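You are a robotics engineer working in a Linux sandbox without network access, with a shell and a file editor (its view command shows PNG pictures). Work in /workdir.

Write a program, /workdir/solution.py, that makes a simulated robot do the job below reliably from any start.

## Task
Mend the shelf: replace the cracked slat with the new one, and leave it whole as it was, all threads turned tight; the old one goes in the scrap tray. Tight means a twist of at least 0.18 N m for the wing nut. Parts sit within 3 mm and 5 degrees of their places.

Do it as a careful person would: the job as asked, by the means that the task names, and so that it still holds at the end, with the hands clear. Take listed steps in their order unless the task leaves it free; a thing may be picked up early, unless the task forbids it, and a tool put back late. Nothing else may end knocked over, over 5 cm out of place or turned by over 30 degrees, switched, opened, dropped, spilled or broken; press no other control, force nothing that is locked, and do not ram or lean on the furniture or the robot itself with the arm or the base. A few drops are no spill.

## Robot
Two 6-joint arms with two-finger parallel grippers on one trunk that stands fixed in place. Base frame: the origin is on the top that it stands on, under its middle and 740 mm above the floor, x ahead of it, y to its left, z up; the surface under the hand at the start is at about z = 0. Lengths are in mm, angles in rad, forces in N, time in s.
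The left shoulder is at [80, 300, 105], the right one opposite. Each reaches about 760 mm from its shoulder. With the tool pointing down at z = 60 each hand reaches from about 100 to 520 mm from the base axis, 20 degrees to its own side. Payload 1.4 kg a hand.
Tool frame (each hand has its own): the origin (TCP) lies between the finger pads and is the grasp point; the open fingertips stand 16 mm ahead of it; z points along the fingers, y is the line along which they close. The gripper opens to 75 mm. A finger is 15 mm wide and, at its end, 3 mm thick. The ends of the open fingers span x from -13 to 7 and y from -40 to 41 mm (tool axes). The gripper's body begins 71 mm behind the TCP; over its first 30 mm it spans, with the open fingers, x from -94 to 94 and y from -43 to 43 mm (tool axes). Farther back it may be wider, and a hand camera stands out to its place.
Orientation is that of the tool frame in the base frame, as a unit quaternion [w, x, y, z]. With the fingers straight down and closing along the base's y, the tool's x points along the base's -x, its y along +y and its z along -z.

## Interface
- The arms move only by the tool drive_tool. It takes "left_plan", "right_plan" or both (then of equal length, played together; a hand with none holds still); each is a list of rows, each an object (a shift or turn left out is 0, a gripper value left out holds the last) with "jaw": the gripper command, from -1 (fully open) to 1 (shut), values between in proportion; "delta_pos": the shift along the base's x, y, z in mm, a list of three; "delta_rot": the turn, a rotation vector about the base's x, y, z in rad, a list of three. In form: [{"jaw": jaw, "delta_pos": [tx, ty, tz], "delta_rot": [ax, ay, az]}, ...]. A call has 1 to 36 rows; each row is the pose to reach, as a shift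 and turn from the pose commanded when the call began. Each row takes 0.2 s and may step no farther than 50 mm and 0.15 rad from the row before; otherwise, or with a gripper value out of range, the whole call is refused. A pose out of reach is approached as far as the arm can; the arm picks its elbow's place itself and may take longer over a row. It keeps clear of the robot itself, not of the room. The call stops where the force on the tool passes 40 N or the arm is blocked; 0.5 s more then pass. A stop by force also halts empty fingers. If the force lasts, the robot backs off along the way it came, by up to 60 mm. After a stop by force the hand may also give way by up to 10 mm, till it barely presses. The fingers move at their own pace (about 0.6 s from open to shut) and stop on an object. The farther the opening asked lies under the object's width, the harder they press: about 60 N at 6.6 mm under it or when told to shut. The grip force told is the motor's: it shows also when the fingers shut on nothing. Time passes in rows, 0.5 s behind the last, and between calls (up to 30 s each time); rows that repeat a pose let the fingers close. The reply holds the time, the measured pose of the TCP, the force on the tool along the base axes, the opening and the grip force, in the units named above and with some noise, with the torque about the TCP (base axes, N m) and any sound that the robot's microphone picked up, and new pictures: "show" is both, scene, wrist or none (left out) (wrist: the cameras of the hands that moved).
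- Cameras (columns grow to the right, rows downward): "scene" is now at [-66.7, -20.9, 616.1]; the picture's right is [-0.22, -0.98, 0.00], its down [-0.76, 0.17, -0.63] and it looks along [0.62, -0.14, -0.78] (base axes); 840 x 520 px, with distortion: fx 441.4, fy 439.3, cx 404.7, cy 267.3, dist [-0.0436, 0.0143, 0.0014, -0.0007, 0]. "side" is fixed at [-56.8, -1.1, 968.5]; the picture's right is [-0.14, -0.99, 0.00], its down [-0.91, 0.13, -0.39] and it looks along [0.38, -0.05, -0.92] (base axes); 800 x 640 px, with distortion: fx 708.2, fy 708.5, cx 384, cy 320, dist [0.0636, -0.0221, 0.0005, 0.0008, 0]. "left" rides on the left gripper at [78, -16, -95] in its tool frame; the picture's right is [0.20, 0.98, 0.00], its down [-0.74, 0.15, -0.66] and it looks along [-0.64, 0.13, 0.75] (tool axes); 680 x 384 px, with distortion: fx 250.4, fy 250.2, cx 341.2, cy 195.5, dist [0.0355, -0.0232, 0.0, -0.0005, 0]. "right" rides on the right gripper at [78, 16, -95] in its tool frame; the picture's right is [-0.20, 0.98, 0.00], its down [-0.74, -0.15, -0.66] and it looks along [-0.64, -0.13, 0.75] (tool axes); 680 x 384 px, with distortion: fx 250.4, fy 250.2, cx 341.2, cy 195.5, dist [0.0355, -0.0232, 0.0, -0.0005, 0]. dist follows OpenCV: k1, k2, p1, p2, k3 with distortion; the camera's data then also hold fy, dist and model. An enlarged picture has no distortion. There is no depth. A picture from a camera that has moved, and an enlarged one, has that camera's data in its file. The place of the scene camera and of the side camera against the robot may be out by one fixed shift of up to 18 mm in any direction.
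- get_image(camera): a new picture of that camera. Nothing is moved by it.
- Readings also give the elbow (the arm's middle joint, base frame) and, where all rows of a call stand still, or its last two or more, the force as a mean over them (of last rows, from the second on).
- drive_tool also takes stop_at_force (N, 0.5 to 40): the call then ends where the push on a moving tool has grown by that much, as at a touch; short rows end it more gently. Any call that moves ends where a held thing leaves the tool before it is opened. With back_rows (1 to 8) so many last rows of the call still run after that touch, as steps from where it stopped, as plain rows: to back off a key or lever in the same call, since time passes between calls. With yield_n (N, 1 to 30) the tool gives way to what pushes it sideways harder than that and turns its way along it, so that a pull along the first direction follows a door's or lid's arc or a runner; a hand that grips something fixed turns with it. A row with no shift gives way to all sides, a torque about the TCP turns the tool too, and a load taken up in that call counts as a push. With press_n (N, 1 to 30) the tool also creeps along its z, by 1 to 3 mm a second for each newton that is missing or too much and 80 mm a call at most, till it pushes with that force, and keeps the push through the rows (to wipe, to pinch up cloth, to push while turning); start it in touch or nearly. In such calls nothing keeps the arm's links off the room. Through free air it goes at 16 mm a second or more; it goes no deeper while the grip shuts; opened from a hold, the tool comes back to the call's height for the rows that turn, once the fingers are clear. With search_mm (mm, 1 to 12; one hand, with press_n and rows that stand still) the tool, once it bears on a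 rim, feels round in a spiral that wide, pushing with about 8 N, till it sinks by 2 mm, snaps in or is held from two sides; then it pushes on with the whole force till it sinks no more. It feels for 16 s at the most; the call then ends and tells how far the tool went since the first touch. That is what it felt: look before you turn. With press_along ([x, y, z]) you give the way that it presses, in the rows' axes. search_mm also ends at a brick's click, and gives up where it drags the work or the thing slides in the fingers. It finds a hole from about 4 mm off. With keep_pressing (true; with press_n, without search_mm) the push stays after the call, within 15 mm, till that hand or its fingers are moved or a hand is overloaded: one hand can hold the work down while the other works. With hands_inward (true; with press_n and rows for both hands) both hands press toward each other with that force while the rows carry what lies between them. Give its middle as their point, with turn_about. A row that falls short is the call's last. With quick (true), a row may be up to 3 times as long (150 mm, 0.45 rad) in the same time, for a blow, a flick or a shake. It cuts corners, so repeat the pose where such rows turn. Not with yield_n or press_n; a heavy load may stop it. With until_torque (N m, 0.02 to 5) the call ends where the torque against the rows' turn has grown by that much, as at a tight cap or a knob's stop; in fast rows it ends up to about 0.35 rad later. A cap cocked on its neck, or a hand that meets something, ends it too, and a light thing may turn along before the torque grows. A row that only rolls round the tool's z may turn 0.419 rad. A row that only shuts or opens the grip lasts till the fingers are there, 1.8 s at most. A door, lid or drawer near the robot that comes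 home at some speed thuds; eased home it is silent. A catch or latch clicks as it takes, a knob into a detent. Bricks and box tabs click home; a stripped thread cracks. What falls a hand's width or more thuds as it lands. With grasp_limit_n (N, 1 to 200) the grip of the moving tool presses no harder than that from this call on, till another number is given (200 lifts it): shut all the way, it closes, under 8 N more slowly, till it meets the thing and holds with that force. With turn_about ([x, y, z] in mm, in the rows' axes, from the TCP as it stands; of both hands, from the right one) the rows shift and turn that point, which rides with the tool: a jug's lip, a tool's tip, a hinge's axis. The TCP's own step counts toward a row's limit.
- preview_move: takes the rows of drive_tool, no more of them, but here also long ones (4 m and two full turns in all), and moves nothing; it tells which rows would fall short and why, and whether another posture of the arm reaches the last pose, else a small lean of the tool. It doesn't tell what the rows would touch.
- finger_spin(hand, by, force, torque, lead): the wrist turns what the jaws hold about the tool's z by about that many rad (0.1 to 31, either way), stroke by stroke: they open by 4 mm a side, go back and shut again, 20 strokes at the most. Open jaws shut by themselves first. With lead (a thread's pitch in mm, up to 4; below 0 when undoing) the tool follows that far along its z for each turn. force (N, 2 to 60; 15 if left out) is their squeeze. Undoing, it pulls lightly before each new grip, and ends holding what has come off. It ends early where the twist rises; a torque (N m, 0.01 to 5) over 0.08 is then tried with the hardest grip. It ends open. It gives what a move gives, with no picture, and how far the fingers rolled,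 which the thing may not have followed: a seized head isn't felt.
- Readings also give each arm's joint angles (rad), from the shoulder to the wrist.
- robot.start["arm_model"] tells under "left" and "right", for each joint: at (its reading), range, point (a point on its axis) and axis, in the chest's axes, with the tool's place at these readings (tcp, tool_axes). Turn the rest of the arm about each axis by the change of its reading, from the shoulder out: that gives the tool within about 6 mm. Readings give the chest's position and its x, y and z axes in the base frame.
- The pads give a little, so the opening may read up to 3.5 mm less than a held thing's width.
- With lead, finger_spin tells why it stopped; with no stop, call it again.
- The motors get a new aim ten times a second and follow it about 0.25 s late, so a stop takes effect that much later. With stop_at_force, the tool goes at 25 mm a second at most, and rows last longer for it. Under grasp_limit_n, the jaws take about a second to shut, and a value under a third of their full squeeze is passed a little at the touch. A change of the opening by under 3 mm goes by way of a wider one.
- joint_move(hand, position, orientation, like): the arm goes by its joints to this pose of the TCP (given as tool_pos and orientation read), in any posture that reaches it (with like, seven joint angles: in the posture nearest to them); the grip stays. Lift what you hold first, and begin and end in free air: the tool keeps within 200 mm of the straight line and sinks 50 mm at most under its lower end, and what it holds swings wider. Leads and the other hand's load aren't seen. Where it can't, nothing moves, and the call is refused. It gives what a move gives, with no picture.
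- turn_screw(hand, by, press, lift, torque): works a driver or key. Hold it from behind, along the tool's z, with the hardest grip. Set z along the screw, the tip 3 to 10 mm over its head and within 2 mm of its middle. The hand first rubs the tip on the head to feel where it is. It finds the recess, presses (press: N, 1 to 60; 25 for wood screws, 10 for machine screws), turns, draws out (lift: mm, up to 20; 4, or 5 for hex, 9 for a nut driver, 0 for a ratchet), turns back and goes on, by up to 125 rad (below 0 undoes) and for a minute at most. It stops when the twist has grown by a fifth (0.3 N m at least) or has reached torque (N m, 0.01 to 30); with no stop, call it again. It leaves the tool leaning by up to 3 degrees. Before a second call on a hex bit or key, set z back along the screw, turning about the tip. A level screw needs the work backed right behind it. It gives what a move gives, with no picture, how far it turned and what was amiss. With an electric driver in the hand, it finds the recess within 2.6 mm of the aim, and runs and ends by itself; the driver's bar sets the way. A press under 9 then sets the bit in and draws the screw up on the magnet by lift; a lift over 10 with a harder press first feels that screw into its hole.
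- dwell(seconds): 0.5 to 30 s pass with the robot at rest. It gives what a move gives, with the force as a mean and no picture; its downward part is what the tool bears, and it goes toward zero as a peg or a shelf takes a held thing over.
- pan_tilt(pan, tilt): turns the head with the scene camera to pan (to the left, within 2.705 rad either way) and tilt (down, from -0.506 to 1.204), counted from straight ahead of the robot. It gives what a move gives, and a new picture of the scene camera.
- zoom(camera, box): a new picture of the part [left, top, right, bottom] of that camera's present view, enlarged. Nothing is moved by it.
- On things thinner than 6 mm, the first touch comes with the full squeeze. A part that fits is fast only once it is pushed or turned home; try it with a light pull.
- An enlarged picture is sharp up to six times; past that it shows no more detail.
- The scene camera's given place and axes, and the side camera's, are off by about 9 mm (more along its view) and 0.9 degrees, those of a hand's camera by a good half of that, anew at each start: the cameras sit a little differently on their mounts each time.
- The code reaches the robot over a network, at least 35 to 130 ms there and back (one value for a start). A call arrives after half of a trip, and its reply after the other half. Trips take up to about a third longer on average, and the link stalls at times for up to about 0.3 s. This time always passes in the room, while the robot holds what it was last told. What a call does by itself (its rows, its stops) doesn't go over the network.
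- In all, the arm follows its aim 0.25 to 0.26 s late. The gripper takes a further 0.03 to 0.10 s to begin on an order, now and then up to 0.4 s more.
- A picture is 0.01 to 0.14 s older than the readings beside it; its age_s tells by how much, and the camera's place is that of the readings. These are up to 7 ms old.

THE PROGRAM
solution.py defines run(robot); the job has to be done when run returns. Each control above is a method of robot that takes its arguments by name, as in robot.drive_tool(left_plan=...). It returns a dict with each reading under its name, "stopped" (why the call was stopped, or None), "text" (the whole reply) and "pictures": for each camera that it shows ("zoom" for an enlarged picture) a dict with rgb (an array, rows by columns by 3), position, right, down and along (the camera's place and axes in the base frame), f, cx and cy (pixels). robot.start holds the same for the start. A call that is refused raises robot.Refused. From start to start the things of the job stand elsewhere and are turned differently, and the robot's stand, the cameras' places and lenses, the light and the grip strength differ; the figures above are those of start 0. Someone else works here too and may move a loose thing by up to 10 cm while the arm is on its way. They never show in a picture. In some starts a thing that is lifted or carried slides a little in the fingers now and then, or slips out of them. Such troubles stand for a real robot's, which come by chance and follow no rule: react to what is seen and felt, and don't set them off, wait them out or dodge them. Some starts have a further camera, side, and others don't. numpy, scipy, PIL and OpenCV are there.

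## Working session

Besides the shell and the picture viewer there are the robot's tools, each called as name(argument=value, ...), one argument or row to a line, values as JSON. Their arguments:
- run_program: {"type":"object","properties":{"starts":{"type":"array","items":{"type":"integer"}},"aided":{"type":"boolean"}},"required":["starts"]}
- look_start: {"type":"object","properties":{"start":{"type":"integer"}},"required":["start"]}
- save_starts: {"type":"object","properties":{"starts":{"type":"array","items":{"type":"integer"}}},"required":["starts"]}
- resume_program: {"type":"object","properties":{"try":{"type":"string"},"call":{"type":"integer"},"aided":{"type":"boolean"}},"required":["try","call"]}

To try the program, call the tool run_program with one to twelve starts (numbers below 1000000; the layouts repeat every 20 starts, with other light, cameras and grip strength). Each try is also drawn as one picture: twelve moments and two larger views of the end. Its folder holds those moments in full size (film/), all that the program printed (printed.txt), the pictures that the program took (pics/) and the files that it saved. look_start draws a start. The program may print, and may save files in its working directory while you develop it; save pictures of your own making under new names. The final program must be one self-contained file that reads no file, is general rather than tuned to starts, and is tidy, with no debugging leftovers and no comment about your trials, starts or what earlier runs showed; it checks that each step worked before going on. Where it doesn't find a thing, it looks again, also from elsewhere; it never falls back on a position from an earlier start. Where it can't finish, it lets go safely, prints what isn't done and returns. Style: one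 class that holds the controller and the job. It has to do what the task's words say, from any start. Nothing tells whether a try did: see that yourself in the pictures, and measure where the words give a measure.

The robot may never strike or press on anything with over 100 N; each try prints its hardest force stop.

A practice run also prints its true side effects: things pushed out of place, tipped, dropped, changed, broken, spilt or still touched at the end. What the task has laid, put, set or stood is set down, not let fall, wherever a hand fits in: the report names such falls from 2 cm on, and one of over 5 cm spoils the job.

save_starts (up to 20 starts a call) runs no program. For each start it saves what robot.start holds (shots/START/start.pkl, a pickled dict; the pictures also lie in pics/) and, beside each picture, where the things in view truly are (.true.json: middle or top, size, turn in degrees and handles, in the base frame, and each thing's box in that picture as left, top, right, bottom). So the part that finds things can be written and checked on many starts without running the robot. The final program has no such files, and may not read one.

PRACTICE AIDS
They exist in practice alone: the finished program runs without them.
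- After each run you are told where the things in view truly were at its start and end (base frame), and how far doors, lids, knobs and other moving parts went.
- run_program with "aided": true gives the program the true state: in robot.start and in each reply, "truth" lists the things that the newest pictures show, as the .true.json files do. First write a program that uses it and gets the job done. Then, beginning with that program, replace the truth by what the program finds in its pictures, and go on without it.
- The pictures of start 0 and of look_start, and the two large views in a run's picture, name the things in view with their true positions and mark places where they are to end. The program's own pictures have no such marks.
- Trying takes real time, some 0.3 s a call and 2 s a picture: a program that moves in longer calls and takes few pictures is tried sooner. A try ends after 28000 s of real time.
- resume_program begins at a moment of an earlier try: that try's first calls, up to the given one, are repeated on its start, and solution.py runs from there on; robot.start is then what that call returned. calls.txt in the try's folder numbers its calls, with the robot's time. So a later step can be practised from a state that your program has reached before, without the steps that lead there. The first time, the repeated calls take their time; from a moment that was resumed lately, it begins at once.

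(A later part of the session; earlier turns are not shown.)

```bash
cd /workdir; g(){ dev/L 020_start$1 $2 $3 | sed -e 's/  */ /g' | cut -d' ' -f1,3- | cut -c1-210; }; g 17 577 586; echo; g 7 577 585; echo; g 12 388 397; grep -B8 "collar sticks" runs/020_start1/log.txt | sed -e 's/  */ /g'| cut -c1-200
```

```text
577 < reach None [-0.7 -0.4 0.7 -0.1 0.4 -0.1]
578 < ease None [-0.2 0.6 7.8 0.2 -0.6 0.1] gap 42.4 F [-3.2 -1.3 3.2] Tz -0.25
579 fit v325 batten True 0.60/50 0.60/50 [138.8 0.0 13.1 y0.1 t8.9] true [140. 0. 10.] y0 t9
582 < reach None [ 2.1 -0.3 2.9 0.1 -0.7 -0. ]
583 < grasp None [138.8 0.0 13.1 y0.1 t8.9] true [142. 0. 10.] y0 t7 gap 28.1 F [-5.5 -1.1 2.4] Tz 0.03
584 < ease None [ -1. -0.4 -13.3 -0.1 0.6 0.1][141.4 -0.4 13.3 y0.2 t0.7] true [141. -1. 10.] y0 t8 gap 28.0 F [ 0.7 0. -0.7] Tz 0.03
585 < ease None [0.2 0.7 0.2 0.6 0.2 0.1][142.8 0.9 13.3 y0.1 t1.5] true [143. 0. 10.] y0 t7 gap 28.0 F [3. 0.4 3.1] Tz -0.02
585 < lifts False [142.8 0.9 13.3 y0.1 t1.5] true [143. 0. 10.] y0 t7 gap 28.0 F [3. 0.4 3.1] Tz -0.02
585 !! SETBACK in pick the batten sticks (gap 28.0)
585 > empty_hand


577 < ease None [ 0.1 2.9 19. 2. -0.7 0.3] gap 35.4 F [6.4 0. 8.3] Tz 0.03
578 fit v314 batten True 0.42/94 0.42/98 [128.5 1.3 9.3 y-0.3 t19.5] true [131. 2. 8.] y-1 t24
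581 < reach None [ 4.6 0.5 2.6 0.4 -1.3 -0.2]
582 < grasp None [128.5 1.3 9.3 y-0.3 t19.5] true [134. 3. 14.] y0 t3 gap 27.7 F [0. 0.4 2.5] Tz 0.00
583 < ease None [ -2.9 -2. -10.9 -1.3 1. -0.1][130.2 -1.3 10.6 y-0.4 t0.7] true [130. 1. 12.] y0 t2 gap 27.7 F [ 1.6 0.9 -0.1] Tz 0.01
584 < ease None [-2.4 0.1 0.3 -0.3 0.6 0.2][130.6 1.3 8.4 y-0.1 t1.0] true [131. 3. 14.] y0 t2 gap 27.6 F [ 4.3 -0.2 3.7] Tz -0.01
584 < lifts False [130.6 1.3 8.4 y-0.1 t1.0] true [131. 3. 14.] y0 t2 gap 27.6 F [ 4.3 -0.2 3.7] Tz -0.01
584 !! SETBACK in pick the batten sticks (gap 27.6)
584 > empty_hand


388 < reach None [ 0.3 -0.2 1.1 -0.1 -0.2 0. ]
389 < ease None [ 3.4 1.5 4.7 0.4 -0.9 -0.2] gap 42.5 F [0.9 0.3 1.2] Tz -0.03
390 look v133 r x1.0 False 0.09/48 0.24/184 [ 0.7 7.9 -1.7 0.2 -0. -0.2]
390 fit v133 batten True 0.43/39 0.70/72 [144.8 -10.6 12.0 y4.2 t31.3] true [149. 0. 0.] y4 t40
393 < reach None [ 4.2 -0.1 4.3 0.1 -1. -0.3]
394 < grasp None [144.8 -10.6 12.0 y4.2 t31.3] true [149. 3. 0.] y4 t38 gap 27.1 F [ 0. -0.9 3.1] Tz 0.00
395 < ease None [ -2.4 0.1 -12. -0.2 1. -0.7][141.9 -10.7 13.1 y3.6 t30.1] true [148. 2. 0.] y3 t37 gap 27.1 F [ 0.2 -0.2 -1.2] Tz -0.17
396 < ease None [-1.4 2. -0.1 0.3 0.4 -0.1][142.4 -8.7 11.6 y4.1 t30.7] true [148. 4. 0.] y3 t37 gap 27.1 F [-0.9 -0.3 3.2] Tz -0.01
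396 < lifts False [142.4 -8.7 11.6 y4.1 t30.7] true [148. 4. 0.] y3 t37 gap 27.1 F [-0.9 -0.3 3.2] Tz -0.01
396 !! SETBACK in pick the batten sticks (gap 27.1)
396 > empty_hand

394 942s < ease None [ 2.8 2.7 9.1 1. -1.1 0. ] gap 29.4 F [5.5 3.5 2.8] Tz 0.03
395 942s look v168 r x1.0 True 0.50/285 0.49/282 [ 0.2 1.1 -0.5 0.2 0.1 -0. ]
396 942s fit v169 collar True 0.82/44 [143.9 -2.2 -0.5 y12.3 t1.0] true [144. -4. 0.] y-33 t180
399 951s < reach None [ 3.9 3.5 6.3 1.1 -1. -0. ]
400 953s < grasp None [143.9 -2.2 -0.5 y12.3 t1.0] true [144. -7. 0.] y-44 t177 gap 20.8 F [4.3 1.7 3.8] Tz 0.02
401 956s < ease None [-3.2 -4.4 -9.8 -1.3 1. 0.1][141.5 -7.8 3.8 y12.5 t2.6] true [141. -13. 4.] y-44 t177 gap 20.8 F [-1.4 -0.3 -0.9] Tz -0.02
402 959s < ease None [-2.7 -4.3 -0.4 -0.9 0.6 -0.1][142.2 -7.6 -0.8 y12.2 t2.0] true [141. -13. 0.] y-44 t177 gap 20.8 F [-0.5 -0.4 3.1] Tz 0.00
402 959s < lifts False [142.2 -7.6 -0.8 y12.2 t2.0] true [141. -13. 0.] y-44 t177 gap 20.8 F [-0.5 -0.4 3.1] Tz 0.00
402 959s !! SETBACK in pick the collar sticks (gap 20.8)
```

```bash
cd /workdir; cat dev/e51.py; sed -n 1,25p dev/e50.py
```

```text
"""spot_long on all saved search views whose true part is over the frame"""
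from e32 import *
import re,core
seen=set(); C=[]
for log in sorted(glob.glob('runs/01[1-5]*/log.txt')):
    last={}
    for l in open(log):
        m=re.search(r'choose v(\d+) (cracked slat|slat|batten) (True|False) .*guess \[(\S+) (\S+) (\S+) y(\S+) t\S+\] \[.*\] true \[(.*)\] y(\S+) t(\S+)',l)
        if m: last[int(m[1])]=(m[2],m[3],np.array([m[4],m[5],m[6]],float),float(m[7]),np.array(m[8].split(),float),m[10])
    for n,(name,r,g,y,t,tt) in last.items():
        if t[2]>5 or float(tt)>2:
            if norm(g[:2]-t[:2])<120: C.append((log[5:-8],n,name,r,g,y,t,tt))
tot=[0,0,0]
for run,n,name,r,g,y,t,tt in C[int(sys.argv[1])::2]:
    m,v=state(run,n,int(run.split('start')[1])%20); p=m.parts[v.tag]; t0=time.time()
    ok=m.spot_long(v,p,pose(g,rot_z(np.radians(y)))); e=apply(p.pose,(0,0,6))[:2]-t[:2]
    k=0 if not ok else 1 if norm(e)<9 else 2; tot[k]+=1
    print(run,n,name,r,'->',['-','ok','WRONG'][k],e.round() if ok else '',p.pose[2,3].round() if ok else '',t,tt,'%.0fs'%(time.time()-t0))
print(tot)
"""shade under the frame: effect on shares of the cracked slat"""
from u import *
import re,sys
def views(pat,name):
    for log in sorted(glob.glob(f'runs/{pat}*/log.txt')):
        for l in open(log):
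            m=re.search(r'fit v(\d+) '+name+r' (True|False) ((?:[\d.]+/\d+ )+)\[(\S+) (\S+) (\S+) y(\S+) t(\S+)\] true \[(.*)\]',l)
            if m and norm(np.array([m[4],m[5],m[6]],float)-np.array(m[9].split(),float))<6: yield log[5:-8],int(m[1])
def tab(k): return [block((-900, 900), (-900, 900), (-10, 0), GREY)]+([block((-80,80),(-140,140),(-1,0.02),np.multiply(GREY,k))] if k<1 else [])
if __name__=='__main__':
  name=sys.argv[1]; R=[]
  opts=[(1,OLD_PINE),(0.6,OLD_PINE),(0.4,OLD_PINE),(0.6,(145,135,110)),(0.4,(145,135,110)),(0.25,(145,135,110))]
  for run,n in list(views('013',name))+list(views('014',name)):
    v=loadv(f'runs/{run}/v{n:03d}*'); p=v.bodies[1+v.tag]
    hands=[b for T,g in v.hands for b in ShelfMender.finger_bodies(T,g)+[body(PALM,T)]]
    row=[]
    for k,c in opts:
        oth=[b for b in v.bodies if b is not p]+[body(tab(k),pose())]+hands
        sh=[block((-103.5, 103.5), (-22, 22), (0, 12), c)] if name=='cracked slat' else p.shape
        f=fit_shape(v,sh,p.pose,oth,spread((1,1,.3),(.2,.2,1))); row+=[f.share,f.count]
    R.append(row)
    if min(row[::2])<0.55: print(run,n,p.pose[:3,3].round(),' '.join('%.2f/%d'%(a,b) for a,b in zip(row[::2],row[1::2])))
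  print(np.percentile(R,[0,2,10,50],axis=0).round(2))
```

```bash
cd /workdir && ls && ls dev | head -150 && cmp solution.py dev/final_v019.py && wc -l src/*.py solution.py && ls tries 2>/dev/null | tail -30
```

```text
__pycache__
core.py
dev
pics
runs
shots
solution.py
src
start0
L
T006.npy
T007.npy
build.sh
dbg.py
dry.py
e1.py
e10.py
e11.py
e12.py
e13.py
e14.py
e15.py
e16.py
e17.py
e18.py
e19.py
e2.py
e20.py
e21.py
e22.py
e23.py
e24.py
e25.py
e26.py
e3.py
e30.py
e31.py
e31.txt
e32.py
e33.py
e34.py
e4.py
e40.py
e41.py
e42.py
e43.py
e44.py
e45.py
e5.py
e50.py
e51.py
e52.py
e53.py
e54.py
e55.py
e56.py
e57.py
e58.py
e6.py
e60.py
e61.py
e62.py
e63.py
e64.py
e65.py
e7.py
e70.py
e71.py
e72.py
e73.py
e74.py
e75.py
e8.py
e9.py
ed.py
empty.py
final_v019.py
jig.py
m0.png
m1.png
m2.png
m3.png
marg.py
mont.py
o1.txt
o2.txt
old_search.py
p1.py
p12.py
p13.py
p14.py
p15.py
p2.py
poses.pkl
poses0.pkl
shares.py
show.py
src_v007
src_v008
src_v009
src_v011
src_v012
src_v013
src_v014
src_v015
src_v016
src_v017
src_v019
t.png
t1.png
tile.py
tr.py
u.py
v0.py
x1.py
x2.py
x_back.py
x_drop.py
x_long.py
x_prev.py
   506 src/a_geom.py
   291 src/b_ctrl.py
   268 src/c_look.py
   396 src/d_handle.py
   146 src/e_nut.py
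   159 src/f_job.py
  1752 solution.py
  3518 total
```

```bash
cd /workdir && cat src/a_geom.py
```

```text
"""Replaces the cracked slat of a slatted shelf.

Lengths are in mm.  Poses are 4 x 4 matrices in the shelf's own frame: the origin is on the table
under its middle, x runs along the slats away from the robot, y along the battens to the left.
"""
from itertools import chain, combinations, islice, product
from types import SimpleNamespace

import cv2
import numpy as np
from numpy.linalg import inv, norm
from scipy.optimize import linprog
from scipy.spatial import ConvexHull
from scipy.spatial.transform import Rotation


# ---------------------------------------------------------------- poses

def rot(vector):
    return Rotation.from_rotvec(vector).as_matrix()


def rotvec(matrix):
    return Rotation.from_matrix(matrix).as_rotvec()


def rot_z(angle):
    return rot([0, 0, angle])


def pose(position=(0, 0, 0), axes=np.eye(3)):
    matrix = np.eye(4)
    matrix[:3, :3], matrix[:3, 3] = axes, position
    return matrix


def apply(matrix, points):
    return np.asarray(points, float) @ matrix[:3, :3].T + matrix[:3, 3]


def nudged(matrix, step):
    """The pose shifted by step[:3] and turned about its own origin by step[3:]."""
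    return pose(matrix[:3, 3] + step[:3], rot(step[3:]) @ matrix[:3, :3])


def step_between(start, end):
    return np.r_[end[:3, 3] - start[:3, 3], rotvec(end[:3, :3] @ start[:3, :3].T)]


def raised(matrix, height):
    return pose((0, 0, height)) @ matrix


def yaw_of(matrix):
    return np.arctan2(matrix[1, 0] - matrix[0, 1], matrix[0, 0] + matrix[1, 1])


def tilt_of(matrix):
    return np.arccos(np.clip(matrix[2, 2], -1, 1))


def levelled(matrix, height=0.0):
    return pose((*matrix[:2, 3], height), rot_z(yaw_of(matrix)))


def pivoted(matrix, point, turn):
    """The pose turned about a point by a rotation vector."""
    return pose(point, rot(turn)) @ pose(-point) @ matrix


def wrap(angle, period=2 * np.pi):
    return (angle + period / 2) % period - period / 2


def unit(vectors):
    return vectors / (norm(vectors, axis=-1, keepdims=True) + 1e-12)


def spread(shift, degrees, axes=np.eye(3)):
    """Covariance of a pose from its standard deviations along and about the given axes."""
    sigma = np.r_[np.broadcast_to(shift, 3), np.radians(np.broadcast_to(degrees, 3))]
    turn = np.kron(np.eye(2), axes)
    return turn @ np.diag(sigma ** 2) @ turn.T


# ---------------------------------------------------------------- shapes

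def solid(corners, colour):
    """A convex solid: its face planes, and a point on every millimetre of its edges."""
    corners = np.array(corners, float)
    hull = ConvexHull(corners)
    planes = []
    for plane in hull.equations:
        if all(plane[:3] @ known[:3] < 1 - 1e-9 for known in planes):
            planes.append(plane)
    planes = np.array(planes)
    on_face = np.abs(corners @ planes[:, :3].T + planes[:, 3]) < 1e-4
    points, tangents, faces, numbers = [], [], [], []
    for a, b in combinations(hull.vertices, 2):
        shared = np.flatnonzero(on_face[a] & on_face[b])
        if len(shared) >= 2:
            edge = corners[b] - corners[a]
            count = max(1, int(norm(edge)))
            points.append(corners[a] + np.outer((np.arange(count) + 0.5) / count, edge))
            tangents.append(np.tile(unit(edge), (count, 1)))
            faces.append(np.tile(shared[:2], (count, 1)))
            numbers.append(np.arange(count) - count // 2)
    faces = np.vstack(faces)
    return SimpleNamespace(
        planes=planes, points=np.vstack(points), tangents=np.vstack(tangents), faces=faces,
        numbers=np.concatenate(numbers), colour=np.array(colour, float), shiny=colour is STEEL,
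        sharp=(planes[faces[:, 0], :3] * planes[faces[:, 1], :3]).sum(1) < 0.6,
        low=corners.min(0), high=corners.max(0))


def block(xs, ys, zs, colour):
    return solid(list(product(xs, ys, zs)), colour)


def drum(x, y, radius, zs, colour, sides=24):
    angles = np.arange(sides) * 2 * np.pi / sides
    return solid([(x + radius * np.cos(a), y + radius * np.sin(a), z) for a in angles for z in zs], colour)


def body(shape, where, **facts):
    return SimpleNamespace(shape=shape, pose=where, **facts)


def sized_body(shape, where, **facts):
    """A body with points on its edges, and its size: half its length, half its width and its height."""
    return body(shape, where, size=np.max([piece.high for piece in shape], axis=0),
                points=np.vstack([piece.points[::3] for piece in shape]), **facts)


def underside(thing, where):
    return apply(where, thing.points)[:, 2].min()


def distance_to(things, points):
    """The least level distance from the points to the ground that the things cover."""
    beyond = [np.abs(apply(inv(levelled(thing.pose)), points)[:, :2]) - thing.size[:2] for thing in things]
    return norm(np.maximum(beyond, 0), axis=2).min()


GREY, SHADE, BLACK, STEEL, RED = (135, 138, 133), (95, 97, 93), (42, 42, 42), (150, 148, 142), (175, 50, 42)
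PINE, OLD_PINE, BEECH, WALNUT, OAK = (200, 155, 88), (138, 126, 100), (180, 120, 70), (112, 62, 44), (160, 118, 64)
SIDES = (-1, 1)

STUD_X, DOWEL_Y, SLAT_YS = 94.0, 138.0, (-99.0, -33.0, 33.0, 99.0)
TRAY_Z, POCKET_Z, RAIL_Z, DOWEL_Z, BATTEN_Z, COLLAR_Z, STUD_Z = 4.0, 20.0, 32.0, 42.0, 46.0, 54.0, 63.0
THREAD_Z, PITCH = 61.4, 1.25
BACK_X, RIGHT_Y, ZENITH = 140.0, -530.0, np.array([0, 0, 1e5])


def frame_shape():
    shape = []
    walls = np.r_[-160, np.add.outer(SLAT_YS, (-22.6, 22.6)).ravel(), 160].reshape(-1, 2)
    for s in SIDES:
        shape += [block((s * 80, s * 110), (-160, 160), (0, POCKET_Z), WALNUT),
                  block((s * 104, s * 110), (-160, 160), (POCKET_Z, RAIL_Z), WALNUT),
                  block((-80, 80), (s * 140, s * 160), (0, RAIL_Z), WALNUT),
                  block((s * 111, s * 129), (-70, 70), (0, 12), OAK),
                  block((-50, 50), (s * 161, s * 179), (0, 12), OAK),
                  drum(s * STUD_X, 0, 4, (RAIL_Z, STUD_Z), STEEL, 16)]
        shape += [block((s * 80, s * 104), ys, (POCKET_Z, RAIL_Z), WALNUT) for ys in walls]
        shape += [drum(s * STUD_X, t * DOWEL_Y, 3, (RAIL_Z, DOWEL_Z), PINE, 12) for t in SIDES]
    return shape


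def nut_shape():
    outline = [(7.2, 1.5), (13, 3.2), (20.5, 12.3), (20.5, 18.2), (17, 21.2), (12.3, 20.3), (7.2, 11.3)]
    wings = [solid([(x, s * y, z) for x in (-1.6, 1.6) for y, z in outline], STEEL) for s in SIDES]
    return [drum(0, 0, 8.4, (0, 11.2), STEEL), drum(0, 0, 4.35, (11, 11.25), STEEL, 16)] + wings


def finger_shape(side):
    """A finger of the shut gripper; each section gives z, then the span in x and the span in y."""
    sections = [(16, (-5.5, 4.2), (0.8, 2.4)), (13.2, (-6.5, 7), (0, 2.85)), (-12.5, (-26, 6.9), (0.45, 7.4)),
                (-48, (-58.8, 7.6), (3, 21.8)), (-60, (-67, 6.5), (3.2, 24))]
    rings = [[(x, side * y, z) for x in xs for y in ys] for z, xs, ys in sections]
    return [solid(a + b, BLACK) for a, b in zip(rings, rings[1:])]


TABLE = [block((-900, 900), (-900, 900), (-10, 0), GREY), block((-80, 80), (-140, 140), (-1, 0.02), SHADE)]
FRAME = frame_shape()
SLAT = [block((-103.5, 103.5), (-22, 22), (0, 12), PINE)]
OLD_SLAT = [block((-103.5, 103.5), (-22, 22), (0, 12), OLD_PINE)]
BATTEN = [block((-14, 14), (-152, 152), (0, 14), BEECH)] + [
    drum(0, y, radius, (13, 14.05), np.multiply(BEECH, 0.35), 16) for y, radius in ((-DOWEL_Y, 3.8), (0, 4.8), (DOWEL_Y, 3.8))]
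COLLAR = [drum(0, 0, 12, (0, 8), BLACK, 32)]
NUT = nut_shape()
TRAY = [block((-132, 132), (-57, 57), (0, TRAY_Z), RED)] + [wall for s in SIDES for wall in (
    block((-125, 125), (s * 57, s * 60), (0, 35), RED), block((s * 132, s * 135), (-50, 50), (0, 35), RED))]
FINGERS = {side: finger_shape(side) for side in SIDES}
PALM = [block((-90, 4), (-45, 45), (-90, -60), BLACK)]
HOUSING = [block((-94, 94), (-45, 45), (-110, -71), BLACK)]
LEAFLET = [solid([(x, s * 230, z) for x, z in ((-85, 0), (105, 0), (105, 265)) for s in SIDES], GREY)]
POST = [drum(0, 0, 56, (0, 600), BLACK, 8)]
MOUNT = [block((-38, 38), (-103, 103), (0, 4), BLACK), drum(0, 0, 42, (0, 150), BLACK, 8)]
LINK = [drum(0, 0, 36, (-30, 30), BLACK, 8)]


def cast(eye, rays, bodies):
    """What each ray meets first: its distance, its shaded colour and the body's number."""
    depth, owner = np.full(len(rays), np.inf), np.full(len(rays), -1)
    colour = np.tile(np.array(GREY, float), (len(rays), 1))
    for number, thing in enumerate(bodies):
        origin, local = apply(inv(thing.pose), eye), rays @ thing.pose[:3, :3] + 1e-12
        for part in thing.shape:
            low, high = (part.low - origin) / local, (part.high - origin) / local
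            enter = np.minimum(low, high).max(1)
            near = np.flatnonzero((enter <= np.maximum(low, high).min(1)) & (enter < depth))
            slope = local[near] @ part.planes[:, :3].T + 1e-15
            reach = -(part.planes[:, :3] @ origin + part.planes[:, 3]) / slope
            entries = np.where(slope < 0, reach, -np.inf)
            enter, face = entries.max(1), entries.argmax(1)
            met = (enter > 0) & (enter < np.where(slope > 0, reach, np.inf).min(1)) & (enter < depth[near])
            upward = part.planes[face[met], :3] @ thing.pose[2, :3]
            depth[near[met]], owner[near[met]] = enter[met], number
            colour[near[met]] = np.outer(0.58 + 0.42 * np.maximum(upward, 0), part.colour)
    return depth, colour, owner


# ---------------------------------------------------------------- pictures

def view_of(picture):
    """A picture with its lens, and the camera's pose as the robot tells it."""
    left, _, right = np.linalg.svd(np.column_stack([picture[axis] for axis in ("right", "down", "along")]))
    rgb = np.asarray(picture["rgb"], np.float32)
    return SimpleNamespace(
        rgb=cv2.GaussianBlur(rgb, (0, 0), 0.8), pose=pose(picture["position"], left @ right),
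        focal=np.array([picture["f"], picture.get("fy", picture["f"])]), dist=picture.get("dist"),
        centre=np.array([picture["cx"], picture["cy"]]), size=np.array(rgb.shape[1::-1]))


def project(view, points):
    local = (np.asarray(points, float) - view.pose[:3, 3]) @ view.pose[:3, :3]
    depth = np.maximum(local[..., 2], 1.0)
    x, y = local[..., 0] / depth, local[..., 1] / depth
    if view.dist is not None:
        k1, k2, p1, p2, k3 = view.dist
        r2 = np.minimum(x * x + y * y, 3.0)
        gain = 1 + r2 * (k1 + r2 * (k2 + r2 * k3)) + np.clip(2 * p1 * y + 2 * p2 * x, -0.1, 0.1)
        x, y = x * gain + p2 * r2, y * gain + p1 * r2
    return np.stack([x, y], -1) * view.focal + view.centre


def rays_through(view, pixels):
    flat = (np.asarray(pixels, float).reshape(-1, 2) - view.centre) / view.focal
    if view.dist is not None and len(flat):
        flat = cv2.undistortPoints(flat[:, None], np.eye(3), np.asarray(view.dist, float))[:, 0]
    return unit(np.c_[flat, np.ones(len(flat))]) @ view.pose[:3, :3].T


def normals(view, points, tangents):
    """The directions in the picture across edges that run through the points along the tangents."""
    return unit(project(view, points + 0.1 * tangents) - project(view, points))[..., ::-1] * (-1, 1)


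def blur_scale(view, point):
    """By what factor a near or enlarged view widens the small misses of a model at a point."""
    return max(1.0, round(0.8 * view.focal[0] / norm(point - view.pose[:3, 3])) / 2)


def in_picture(view, pixels, margin=3):
    return ((pixels > margin) & (pixels < view.size - 1 - margin)).all(-1)


def sample(image, pixels):
    pixels = np.clip(pixels, -1e4, 1e4).astype(np.float32)
    return cv2.remap(image, pixels[..., 0], pixels[..., 1], cv2.INTER_LINEAR, borderMode=cv2.BORDER_REPLICATE)


def tint(rgb):
    """Warmth, redness and (weighted less) brightness, on a log scale so that the light cancels out."""
    r, g, b = np.moveaxis(np.log(np.asarray(rgb, np.float32) + 8), -1, 0)
    return np.stack([r - b, 1.5 * (r - g) - 0.5 * (r - b), 0.15 * (r + g + b)], -1)


def hue(rgb):
    return tint(rgb)[..., :2] * (1, 1.7)


def visible_edges(view, subjects, others, spacing=6.0):
    """Points on the subjects' edges that show in the view, with their tangents and expected contrast.

    Steel mirrors what is round it, so its contrast is not known: it is given as zero.
    """
    eye, rows = view.pose[:3, 3], []
    for thing in subjects:
        origin = apply(inv(thing.pose), eye)
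        for part in thing.shape:
            facing = (part.planes[:, :3] @ origin + part.planes[:, 3] > 0)[part.faces].sum(1)
            shown = (facing == 1) | ((facing == 2) & part.sharp)
            rows.append((apply(thing.pose, part.points[shown]), part.tangents[shown] @ thing.pose[:3, :3].T,
                         part.numbers[shown], np.full(shown.sum(), part.shiny)))
    points, tangents, numbers, shiny = (np.concatenate(column) for column in zip(*rows))
    pixels = project(view, points)
    along = project(view, points + tangents) - pixels
    stride = 2 ** np.clip(np.round(np.log2(spacing / (norm(along, axis=1) + 1e-6))), 0, 6).astype(int)
    keep = in_picture(view, pixels) & (numbers % stride == 0) & ((points - eye) @ view.pose[:3, 2] > 20)
    points, tangents, pixels, shiny = points[keep], tangents[keep], pixels[keep], shiny[keep]
    across = unit(along[keep])[:, ::-1] * (-1, 1)
    rays = np.vstack([unit(points - eye), rays_through(view, pixels + 1.5 * across), rays_through(view, pixels - 1.5 * across)])
    depth, colour, _ = cast(eye, rays, subjects + others)
    _, ahead, behind = np.split(tint(colour), 3)
    contrast = (ahead - behind) * ~shiny[:, None]
    keep = (depth[:len(points)] > norm(points - eye, axis=1) - np.where(shiny, 0.03, 0.7)) & (shiny | (norm(contrast, axis=1) > 0.12))
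    return points[keep], tangents[keep], contrast[keep]


def clearness(contrast):
    """How surely edges of that contrast show in a picture."""
    return np.where(contrast.any(1), np.minimum(norm(contrast, axis=1), 0.7), 0.4)


def change_along(change, contrast):
    """The part of each change of tint that goes the expected way."""
    return np.where(contrast.any(-1), (change * unit(contrast)).sum(-1), norm(change, axis=-1))


def match_edges(view, pixels, across, contrast, reach):
    """How far across each expected edge the picture has one of that kind, and whether it has any."""
    offsets = np.arange(-2 * reach - 6, 2 * reach + 7) / 2
    strip = sample(view.rgb, pixels[:, None] + offsets[:, None] * across[:, None])
    tints = tint(strip)
    change, offsets = tints[:, 2:] - tints[:, :-2], offsets[1:-1]
    likeness = np.maximum(change_along(unit(change), contrast[:, None]), 0)
    strength = norm(change, axis=2) * likeness ** 2
    slope = norm(strip[:, 2:] - strip[:, :-2], axis=2)
    peak = (slope >= np.roll(slope, 1, 1)) & (slope > np.roll(slope, -1, 1)) & (np.abs(offsets) <= reach)
    score = peak * np.sqrt(strength) * np.exp(-0.7 * (offsets / reach) ** 2)
    row, best = np.arange(len(pixels)), np.clip(score.argmax(1), 1, len(offsets) - 2)
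    before, at, after = slope[row, best - 1], slope[row, best], slope[row, best + 1]
    fraction = np.clip(0.5 * (before - after) / (before - 2 * at + after - 1e-6), -0.5, 0.5)
    return offsets[best] + 0.5 * fraction, peak[row, best] & (strength[row, best] > 0.025) & (at > 3)


def fit_edges(view, subjects, others, pivot, prior, start=np.zeros(6), reaches=(8, 5, 3, 2), spacing=6.0):
    """The rigid step about the pivot that lays the subjects' edges on those of the picture.

    With it come the share of all edges that agree, and the share of those that run across the length.
    """
    move = nudged(pose(pivot), start) @ pose(-pivot)
    points, tangents, contrast = visible_edges(view, [body(s.shape, move @ s.pose) for s in subjects], others, spacing)
    if len(points) < 8:
        return SimpleNamespace(step=np.zeros(6), information=np.zeros((6, 6)), share=0.0, ends=0.0, count=0)
    arms, tangents = apply(inv(move), points) - pivot, tangents @ move[:3, :3]
    step, stiffness = start.copy(), inv(prior)
    for reach in reaches:
        points = pivot + step[:3] + arms @ rot(step[3:]).T
        pixels, across = project(view, points), normals(view, points, tangents @ rot(step[3:]).T)
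        offset, found = match_edges(view, pixels, across, contrast, reach)
        targets = pixels + offset[:, None] * across
        by_shift = np.stack([((project(view, points + 0.01 * e) - pixels) * across).sum(1) / 0.01 for e in np.eye(3)], 1)
        slopes = np.c_[by_shift, np.cross(points - pivot - step[:3], by_shift)]
        for scale in reach * np.array([0.6, 0.4, 0.3, 0.25, 0.25]):
            miss = ((targets - project(view, pivot + step[:3] + arms @ rot(step[3:]).T)) * across).sum(1)
            weight = found / (1 + (miss / scale) ** 2) ** 1.5 / (2 * scale) ** 2
            information = (slopes * weight[:, None]).T @ slopes
            step = step + np.linalg.solve(information + stiffness, slopes.T @ (weight * miss) - stiffness @ step)
    agree = found & (np.abs(miss) < 0.5 * reaches[-1])
    weight, lengthwise = clearness(contrast) ** 2, np.linalg.svd(tangents, full_matrices=False)[2][0]
    crosswise = weight * (np.abs(tangents @ lengthwise) < 0.6)
    return SimpleNamespace(step=step, information=information, count=int(agree.sum()),
                           share=agree @ weight / weight.sum(), ends=agree @ crosswise / (crosswise.sum() + 0.5))


def search_edges(view, subjects, others, pivot, prior, tries=900):
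    """Likely steps of the subjects within a wide prior, best first, found by an annealed random search."""
    points, tangents, contrast = visible_edges(view, subjects, others)
    if len(points) < 8:
        return [np.zeros(6)]
    chance, root = np.random.default_rng(0), np.linalg.cholesky(prior)
    chosen = np.argsort(-clearness(contrast) * chance.uniform(0.2, 1, len(points)))[:350]
    arms, tangents, contrast = points[chosen] - pivot, tangents[chosen], contrast[chosen]
    tints, best = tint(view.rgb), np.zeros((1, 6))
    for width, span in ((1.1, 9), (0.45, 7), (0.25, 5), (0.14, 3.5), (0.08, 2.5), (0.04, 2)):
        count = tries * (3 if len(best) == 1 else 1)
        draws = best[chance.integers(len(best), size=count)] + width * chance.normal(size=(count, 6))
        draws[:len(best)] = best
        steps = draws @ root.T
        turns = rot(steps[:, 3:]).transpose(0, 2, 1)
        moved = pivot + steps[:, None, :3] + arms @ turns
        pixels, across = project(view, moved), span * normals(view, moved, tangents @ turns)
        blurred = cv2.GaussianBlur(tints, (0, 0), span / 2)
        change = change_along(sample(blurred, pixels + across) - sample(blurred, pixels - across), contrast)
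        match = np.where(in_picture(view, pixels), np.tanh(change / 0.25), 0.3).mean(1)
        ranked = draws[np.argsort(0.002 * (draws ** 2).sum(1) - match)[:150]]
        crowded = np.tril(norm(ranked[:, None] - ranked, axis=2) < 3 * width, -1).sum(1)
        best = ranked[crowded < 3][:24]
    return list(best[:12:4] @ root.T)


def best_fit(view, subjects, others, pivot, prior, wide):
    """Fits the subjects' edges, after a search of the whole prior if it is wide."""
    starts = search_edges(view, subjects, others, pivot, prior) if wide else [np.zeros(6)]
    scale = blur_scale(view, pivot)
    fits = [fit_edges(view, subjects, others, pivot, prior, start, scale * np.array([10, 6, 4, 3])) for start in starts]
    rough = max(fits, key=lambda fit: fit.count * fit.share)
    return fit_edges(view, subjects, others, pivot, prior, rough.step, scale * np.array([4, 3, 2.5]))


def fit_shape(view, shape, guess, others, prior, wide=False):
    """Fits one shape near a guessed pose."""
    fit = best_fit(view, [body(shape, guess)], others, guess[:3, 3], prior, wide)
    fit.pose = nudged(guess, fit.step)
    return fit


def ends_agree(view, part, where, others):
    """Whether the colour changes as it should across each end of a long part that is in the view."""
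    half, axis, eye = part.size.max(), part.size.argmax(), view.pose[:3, 3]
    local = np.tile((7, 7, part.size[2]), (4, 1))
    local[:, axis] = np.outer(SIDES, (half - 14, half + 16)).ravel()
    points = apply(where, local)
    pixels = project(view, points).reshape(2, 2, 2)
    colours = sample(view.rgb, pixels), cast(eye, unit(points - eye), [body(part.shape, where)] + others)[1].reshape(2, 2, 3)
    seen, expected = (np.diff(hue(pairs), axis=1)[in_picture(view, pixels).all(1), 0] for pairs in colours)
    contrast = norm(expected, axis=1)
    return ((contrast < 0.28) | (change_along(seen, expected) > 0.3 * contrast)).all()


def fit_ends(view, part, fit, others, prior):
    """Slides the fit of a long part along its length if its ends are not where it has them, and show well elsewhere."""
    if ends_agree(view, part, fit.pose, others):
        return fit
    axis = np.r_[fit.pose[:3, part.size.argmax()], 0, 0, 0]
    slid = [fit_shape(view, part.shape, nudged(fit.pose, axis * shift), others, prior + 16 * np.outer(axis, axis))
            for shift in range(-104, 105, 8)]
    slid = [option for option in slid if ends_agree(view, part, option.pose, others)]
    return max([fit] + slid, key=lambda option: option.ends + option.share + 0.2 * (option is fit))


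def grid(centre, half, cell, height):
    axes = [np.arange(c - h, c + h + cell / 2, cell) for c, h in zip(centre, half)]
    return np.stack(np.meshgrid(*axes, [height], indexing="ij"), -1)[:, :, 0]


def top_view(view, points, surface, others):
    """The picture's colours at a grid of points, and whether each is seen with nothing but the surface behind it."""
    pixels, eye = project(view, points), view.pose[:3, 3]
    owner = cast(eye, unit(points.reshape(-1, 3) - eye), [surface] + others)[2].reshape(points.shape[:2])
    return sample(view.rgb, pixels), in_picture(view, pixels) & (owner == 0) & ((points - eye) @ view.pose[:3, 2] > 20)


def find_flat(view, bodies, size, region, yaws, others, cell=4.0):
    """Where in a region (centre, half size) of the table a flat thing's colours match best: a score and a pose."""
    points = grid(*region, cell, size[2])
    rgb, seen = top_view(view, points, body(TABLE, pose()), others)
    best = 0.0, pose()
    if not seen.any():
        return best
    hues = hue(rgb)
    hues = (hues - np.percentile(hues[seen], 30, axis=0)) * seen[..., None]
    radius = cell * np.ceil(norm(size[:2]) / cell)
    offsets = grid((0, 0), (radius, radius), cell, size[2])

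    def summed(image, weights):
        return cv2.filter2D(np.float32(image), -1, np.float32(weights), borderType=cv2.BORDER_CONSTANT)

    for yaw in yaws:
        local = offsets @ rot_z(yaw)
        inside = (np.abs(local[..., :2]) <= size[:2]).all(-1)
        colours = cast(ZENITH, unit(local.reshape(-1, 3) - ZENITH), bodies)[1].reshape(local.shape)
        pattern = hue(colours) * inside[..., None]
        power = (pattern ** 2).sum(-1)
        match = summed(hues[..., 0], pattern[..., 0]) + summed(hues[..., 1], pattern[..., 1])
        score = 2 * match / (summed((hues ** 2).sum(-1), inside) + 0.7 * summed(seen, power) + 0.3 * power.sum())
        score += 0.015 * (norm(points[..., :2] - region[0], axis=2) < 12)
        if score.max() > best[0]:
            best = score.max(), pose(points.reshape(-1, 3)[score.argmax()] * (1, 1, 0), rot_z(yaw))
    return best


def strange_spots(view, bodies, height):
    """Points at a height over the bodies round which the picture has the most edges that they do not explain."""
    tints = tint(view.rgb)
    edges = np.clip(norm(np.concatenate(np.gradient(tints, axis=(0, 1)), axis=2), axis=2) / 0.05 - 0.6, 0, 1)
    for pixel in project(view, visible_edges(view, bodies, [], 3)[0]):
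        cv2.circle(edges, tuple(pixel.round().astype(int).tolist()), 4, 0, -1)
    energy = cv2.GaussianBlur(edges, (0, 0), 9)
    rows, columns = np.nonzero((energy == cv2.dilate(energy, np.ones((31, 31)))) & (energy > 0.02))
    rays = rays_through(view, np.c_[columns, rows])
    points = view.pose[:3, 3] + rays * np.minimum(cast(view.pose[:3, 3], rays, bodies)[0], 1e4)[:, None]
    near = (points[:, 2] < STUD_Z + 1) & (norm(points - view.pose[:3, 3], axis=1) < 380)
    best = np.flatnonzero(near)[np.argsort(-energy[rows, columns][near])]
    return points[best] + rays[best] * height / rays[best, 2:]


def stands_out(view, thing, others, least):
    """Whether at least that share of a thing's edges would not be there without it, and the picture bears these out."""
    points, tangents, contrast = visible_edges(view, [thing], others, 2)
    pixels, known = project(view, points), project(view, visible_edges(view, others, [], 2)[0])
    novel = norm(pixels[:, None] - known, axis=2).min(1, initial=np.inf) > 2.5
    reach, weight = 2.5 * blur_scale(view, thing.pose[:3, 3]), novel * clearness(contrast) ** 2
    offset, found = match_edges(view, pixels, normals(view, points, tangents), contrast, reach)
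    return novel.mean() > least and (found & (np.abs(offset) < reach / 2)) @ weight > 0.25 * weight.sum()


def crack_share(view, slat, others):
    """The share of a slat's top that thin dark lines cover."""
    rgb, seen = top_view(view, apply(slat.pose, grid((0, 0), (74, 19), 0.5, 12)), slat, others)
    light, seen = np.log(rgb.sum(-1) + 24), cv2.erode(np.uint8(seen), np.ones((21, 21))) > 0
    dark = cv2.morphologyEx(light, cv2.MORPH_BLACKHAT, np.ones((1, 11)), borderType=cv2.BORDER_REPLICATE) > 0.15
    return (dark & seen)[:, 6:-6].sum() / seen.size
```

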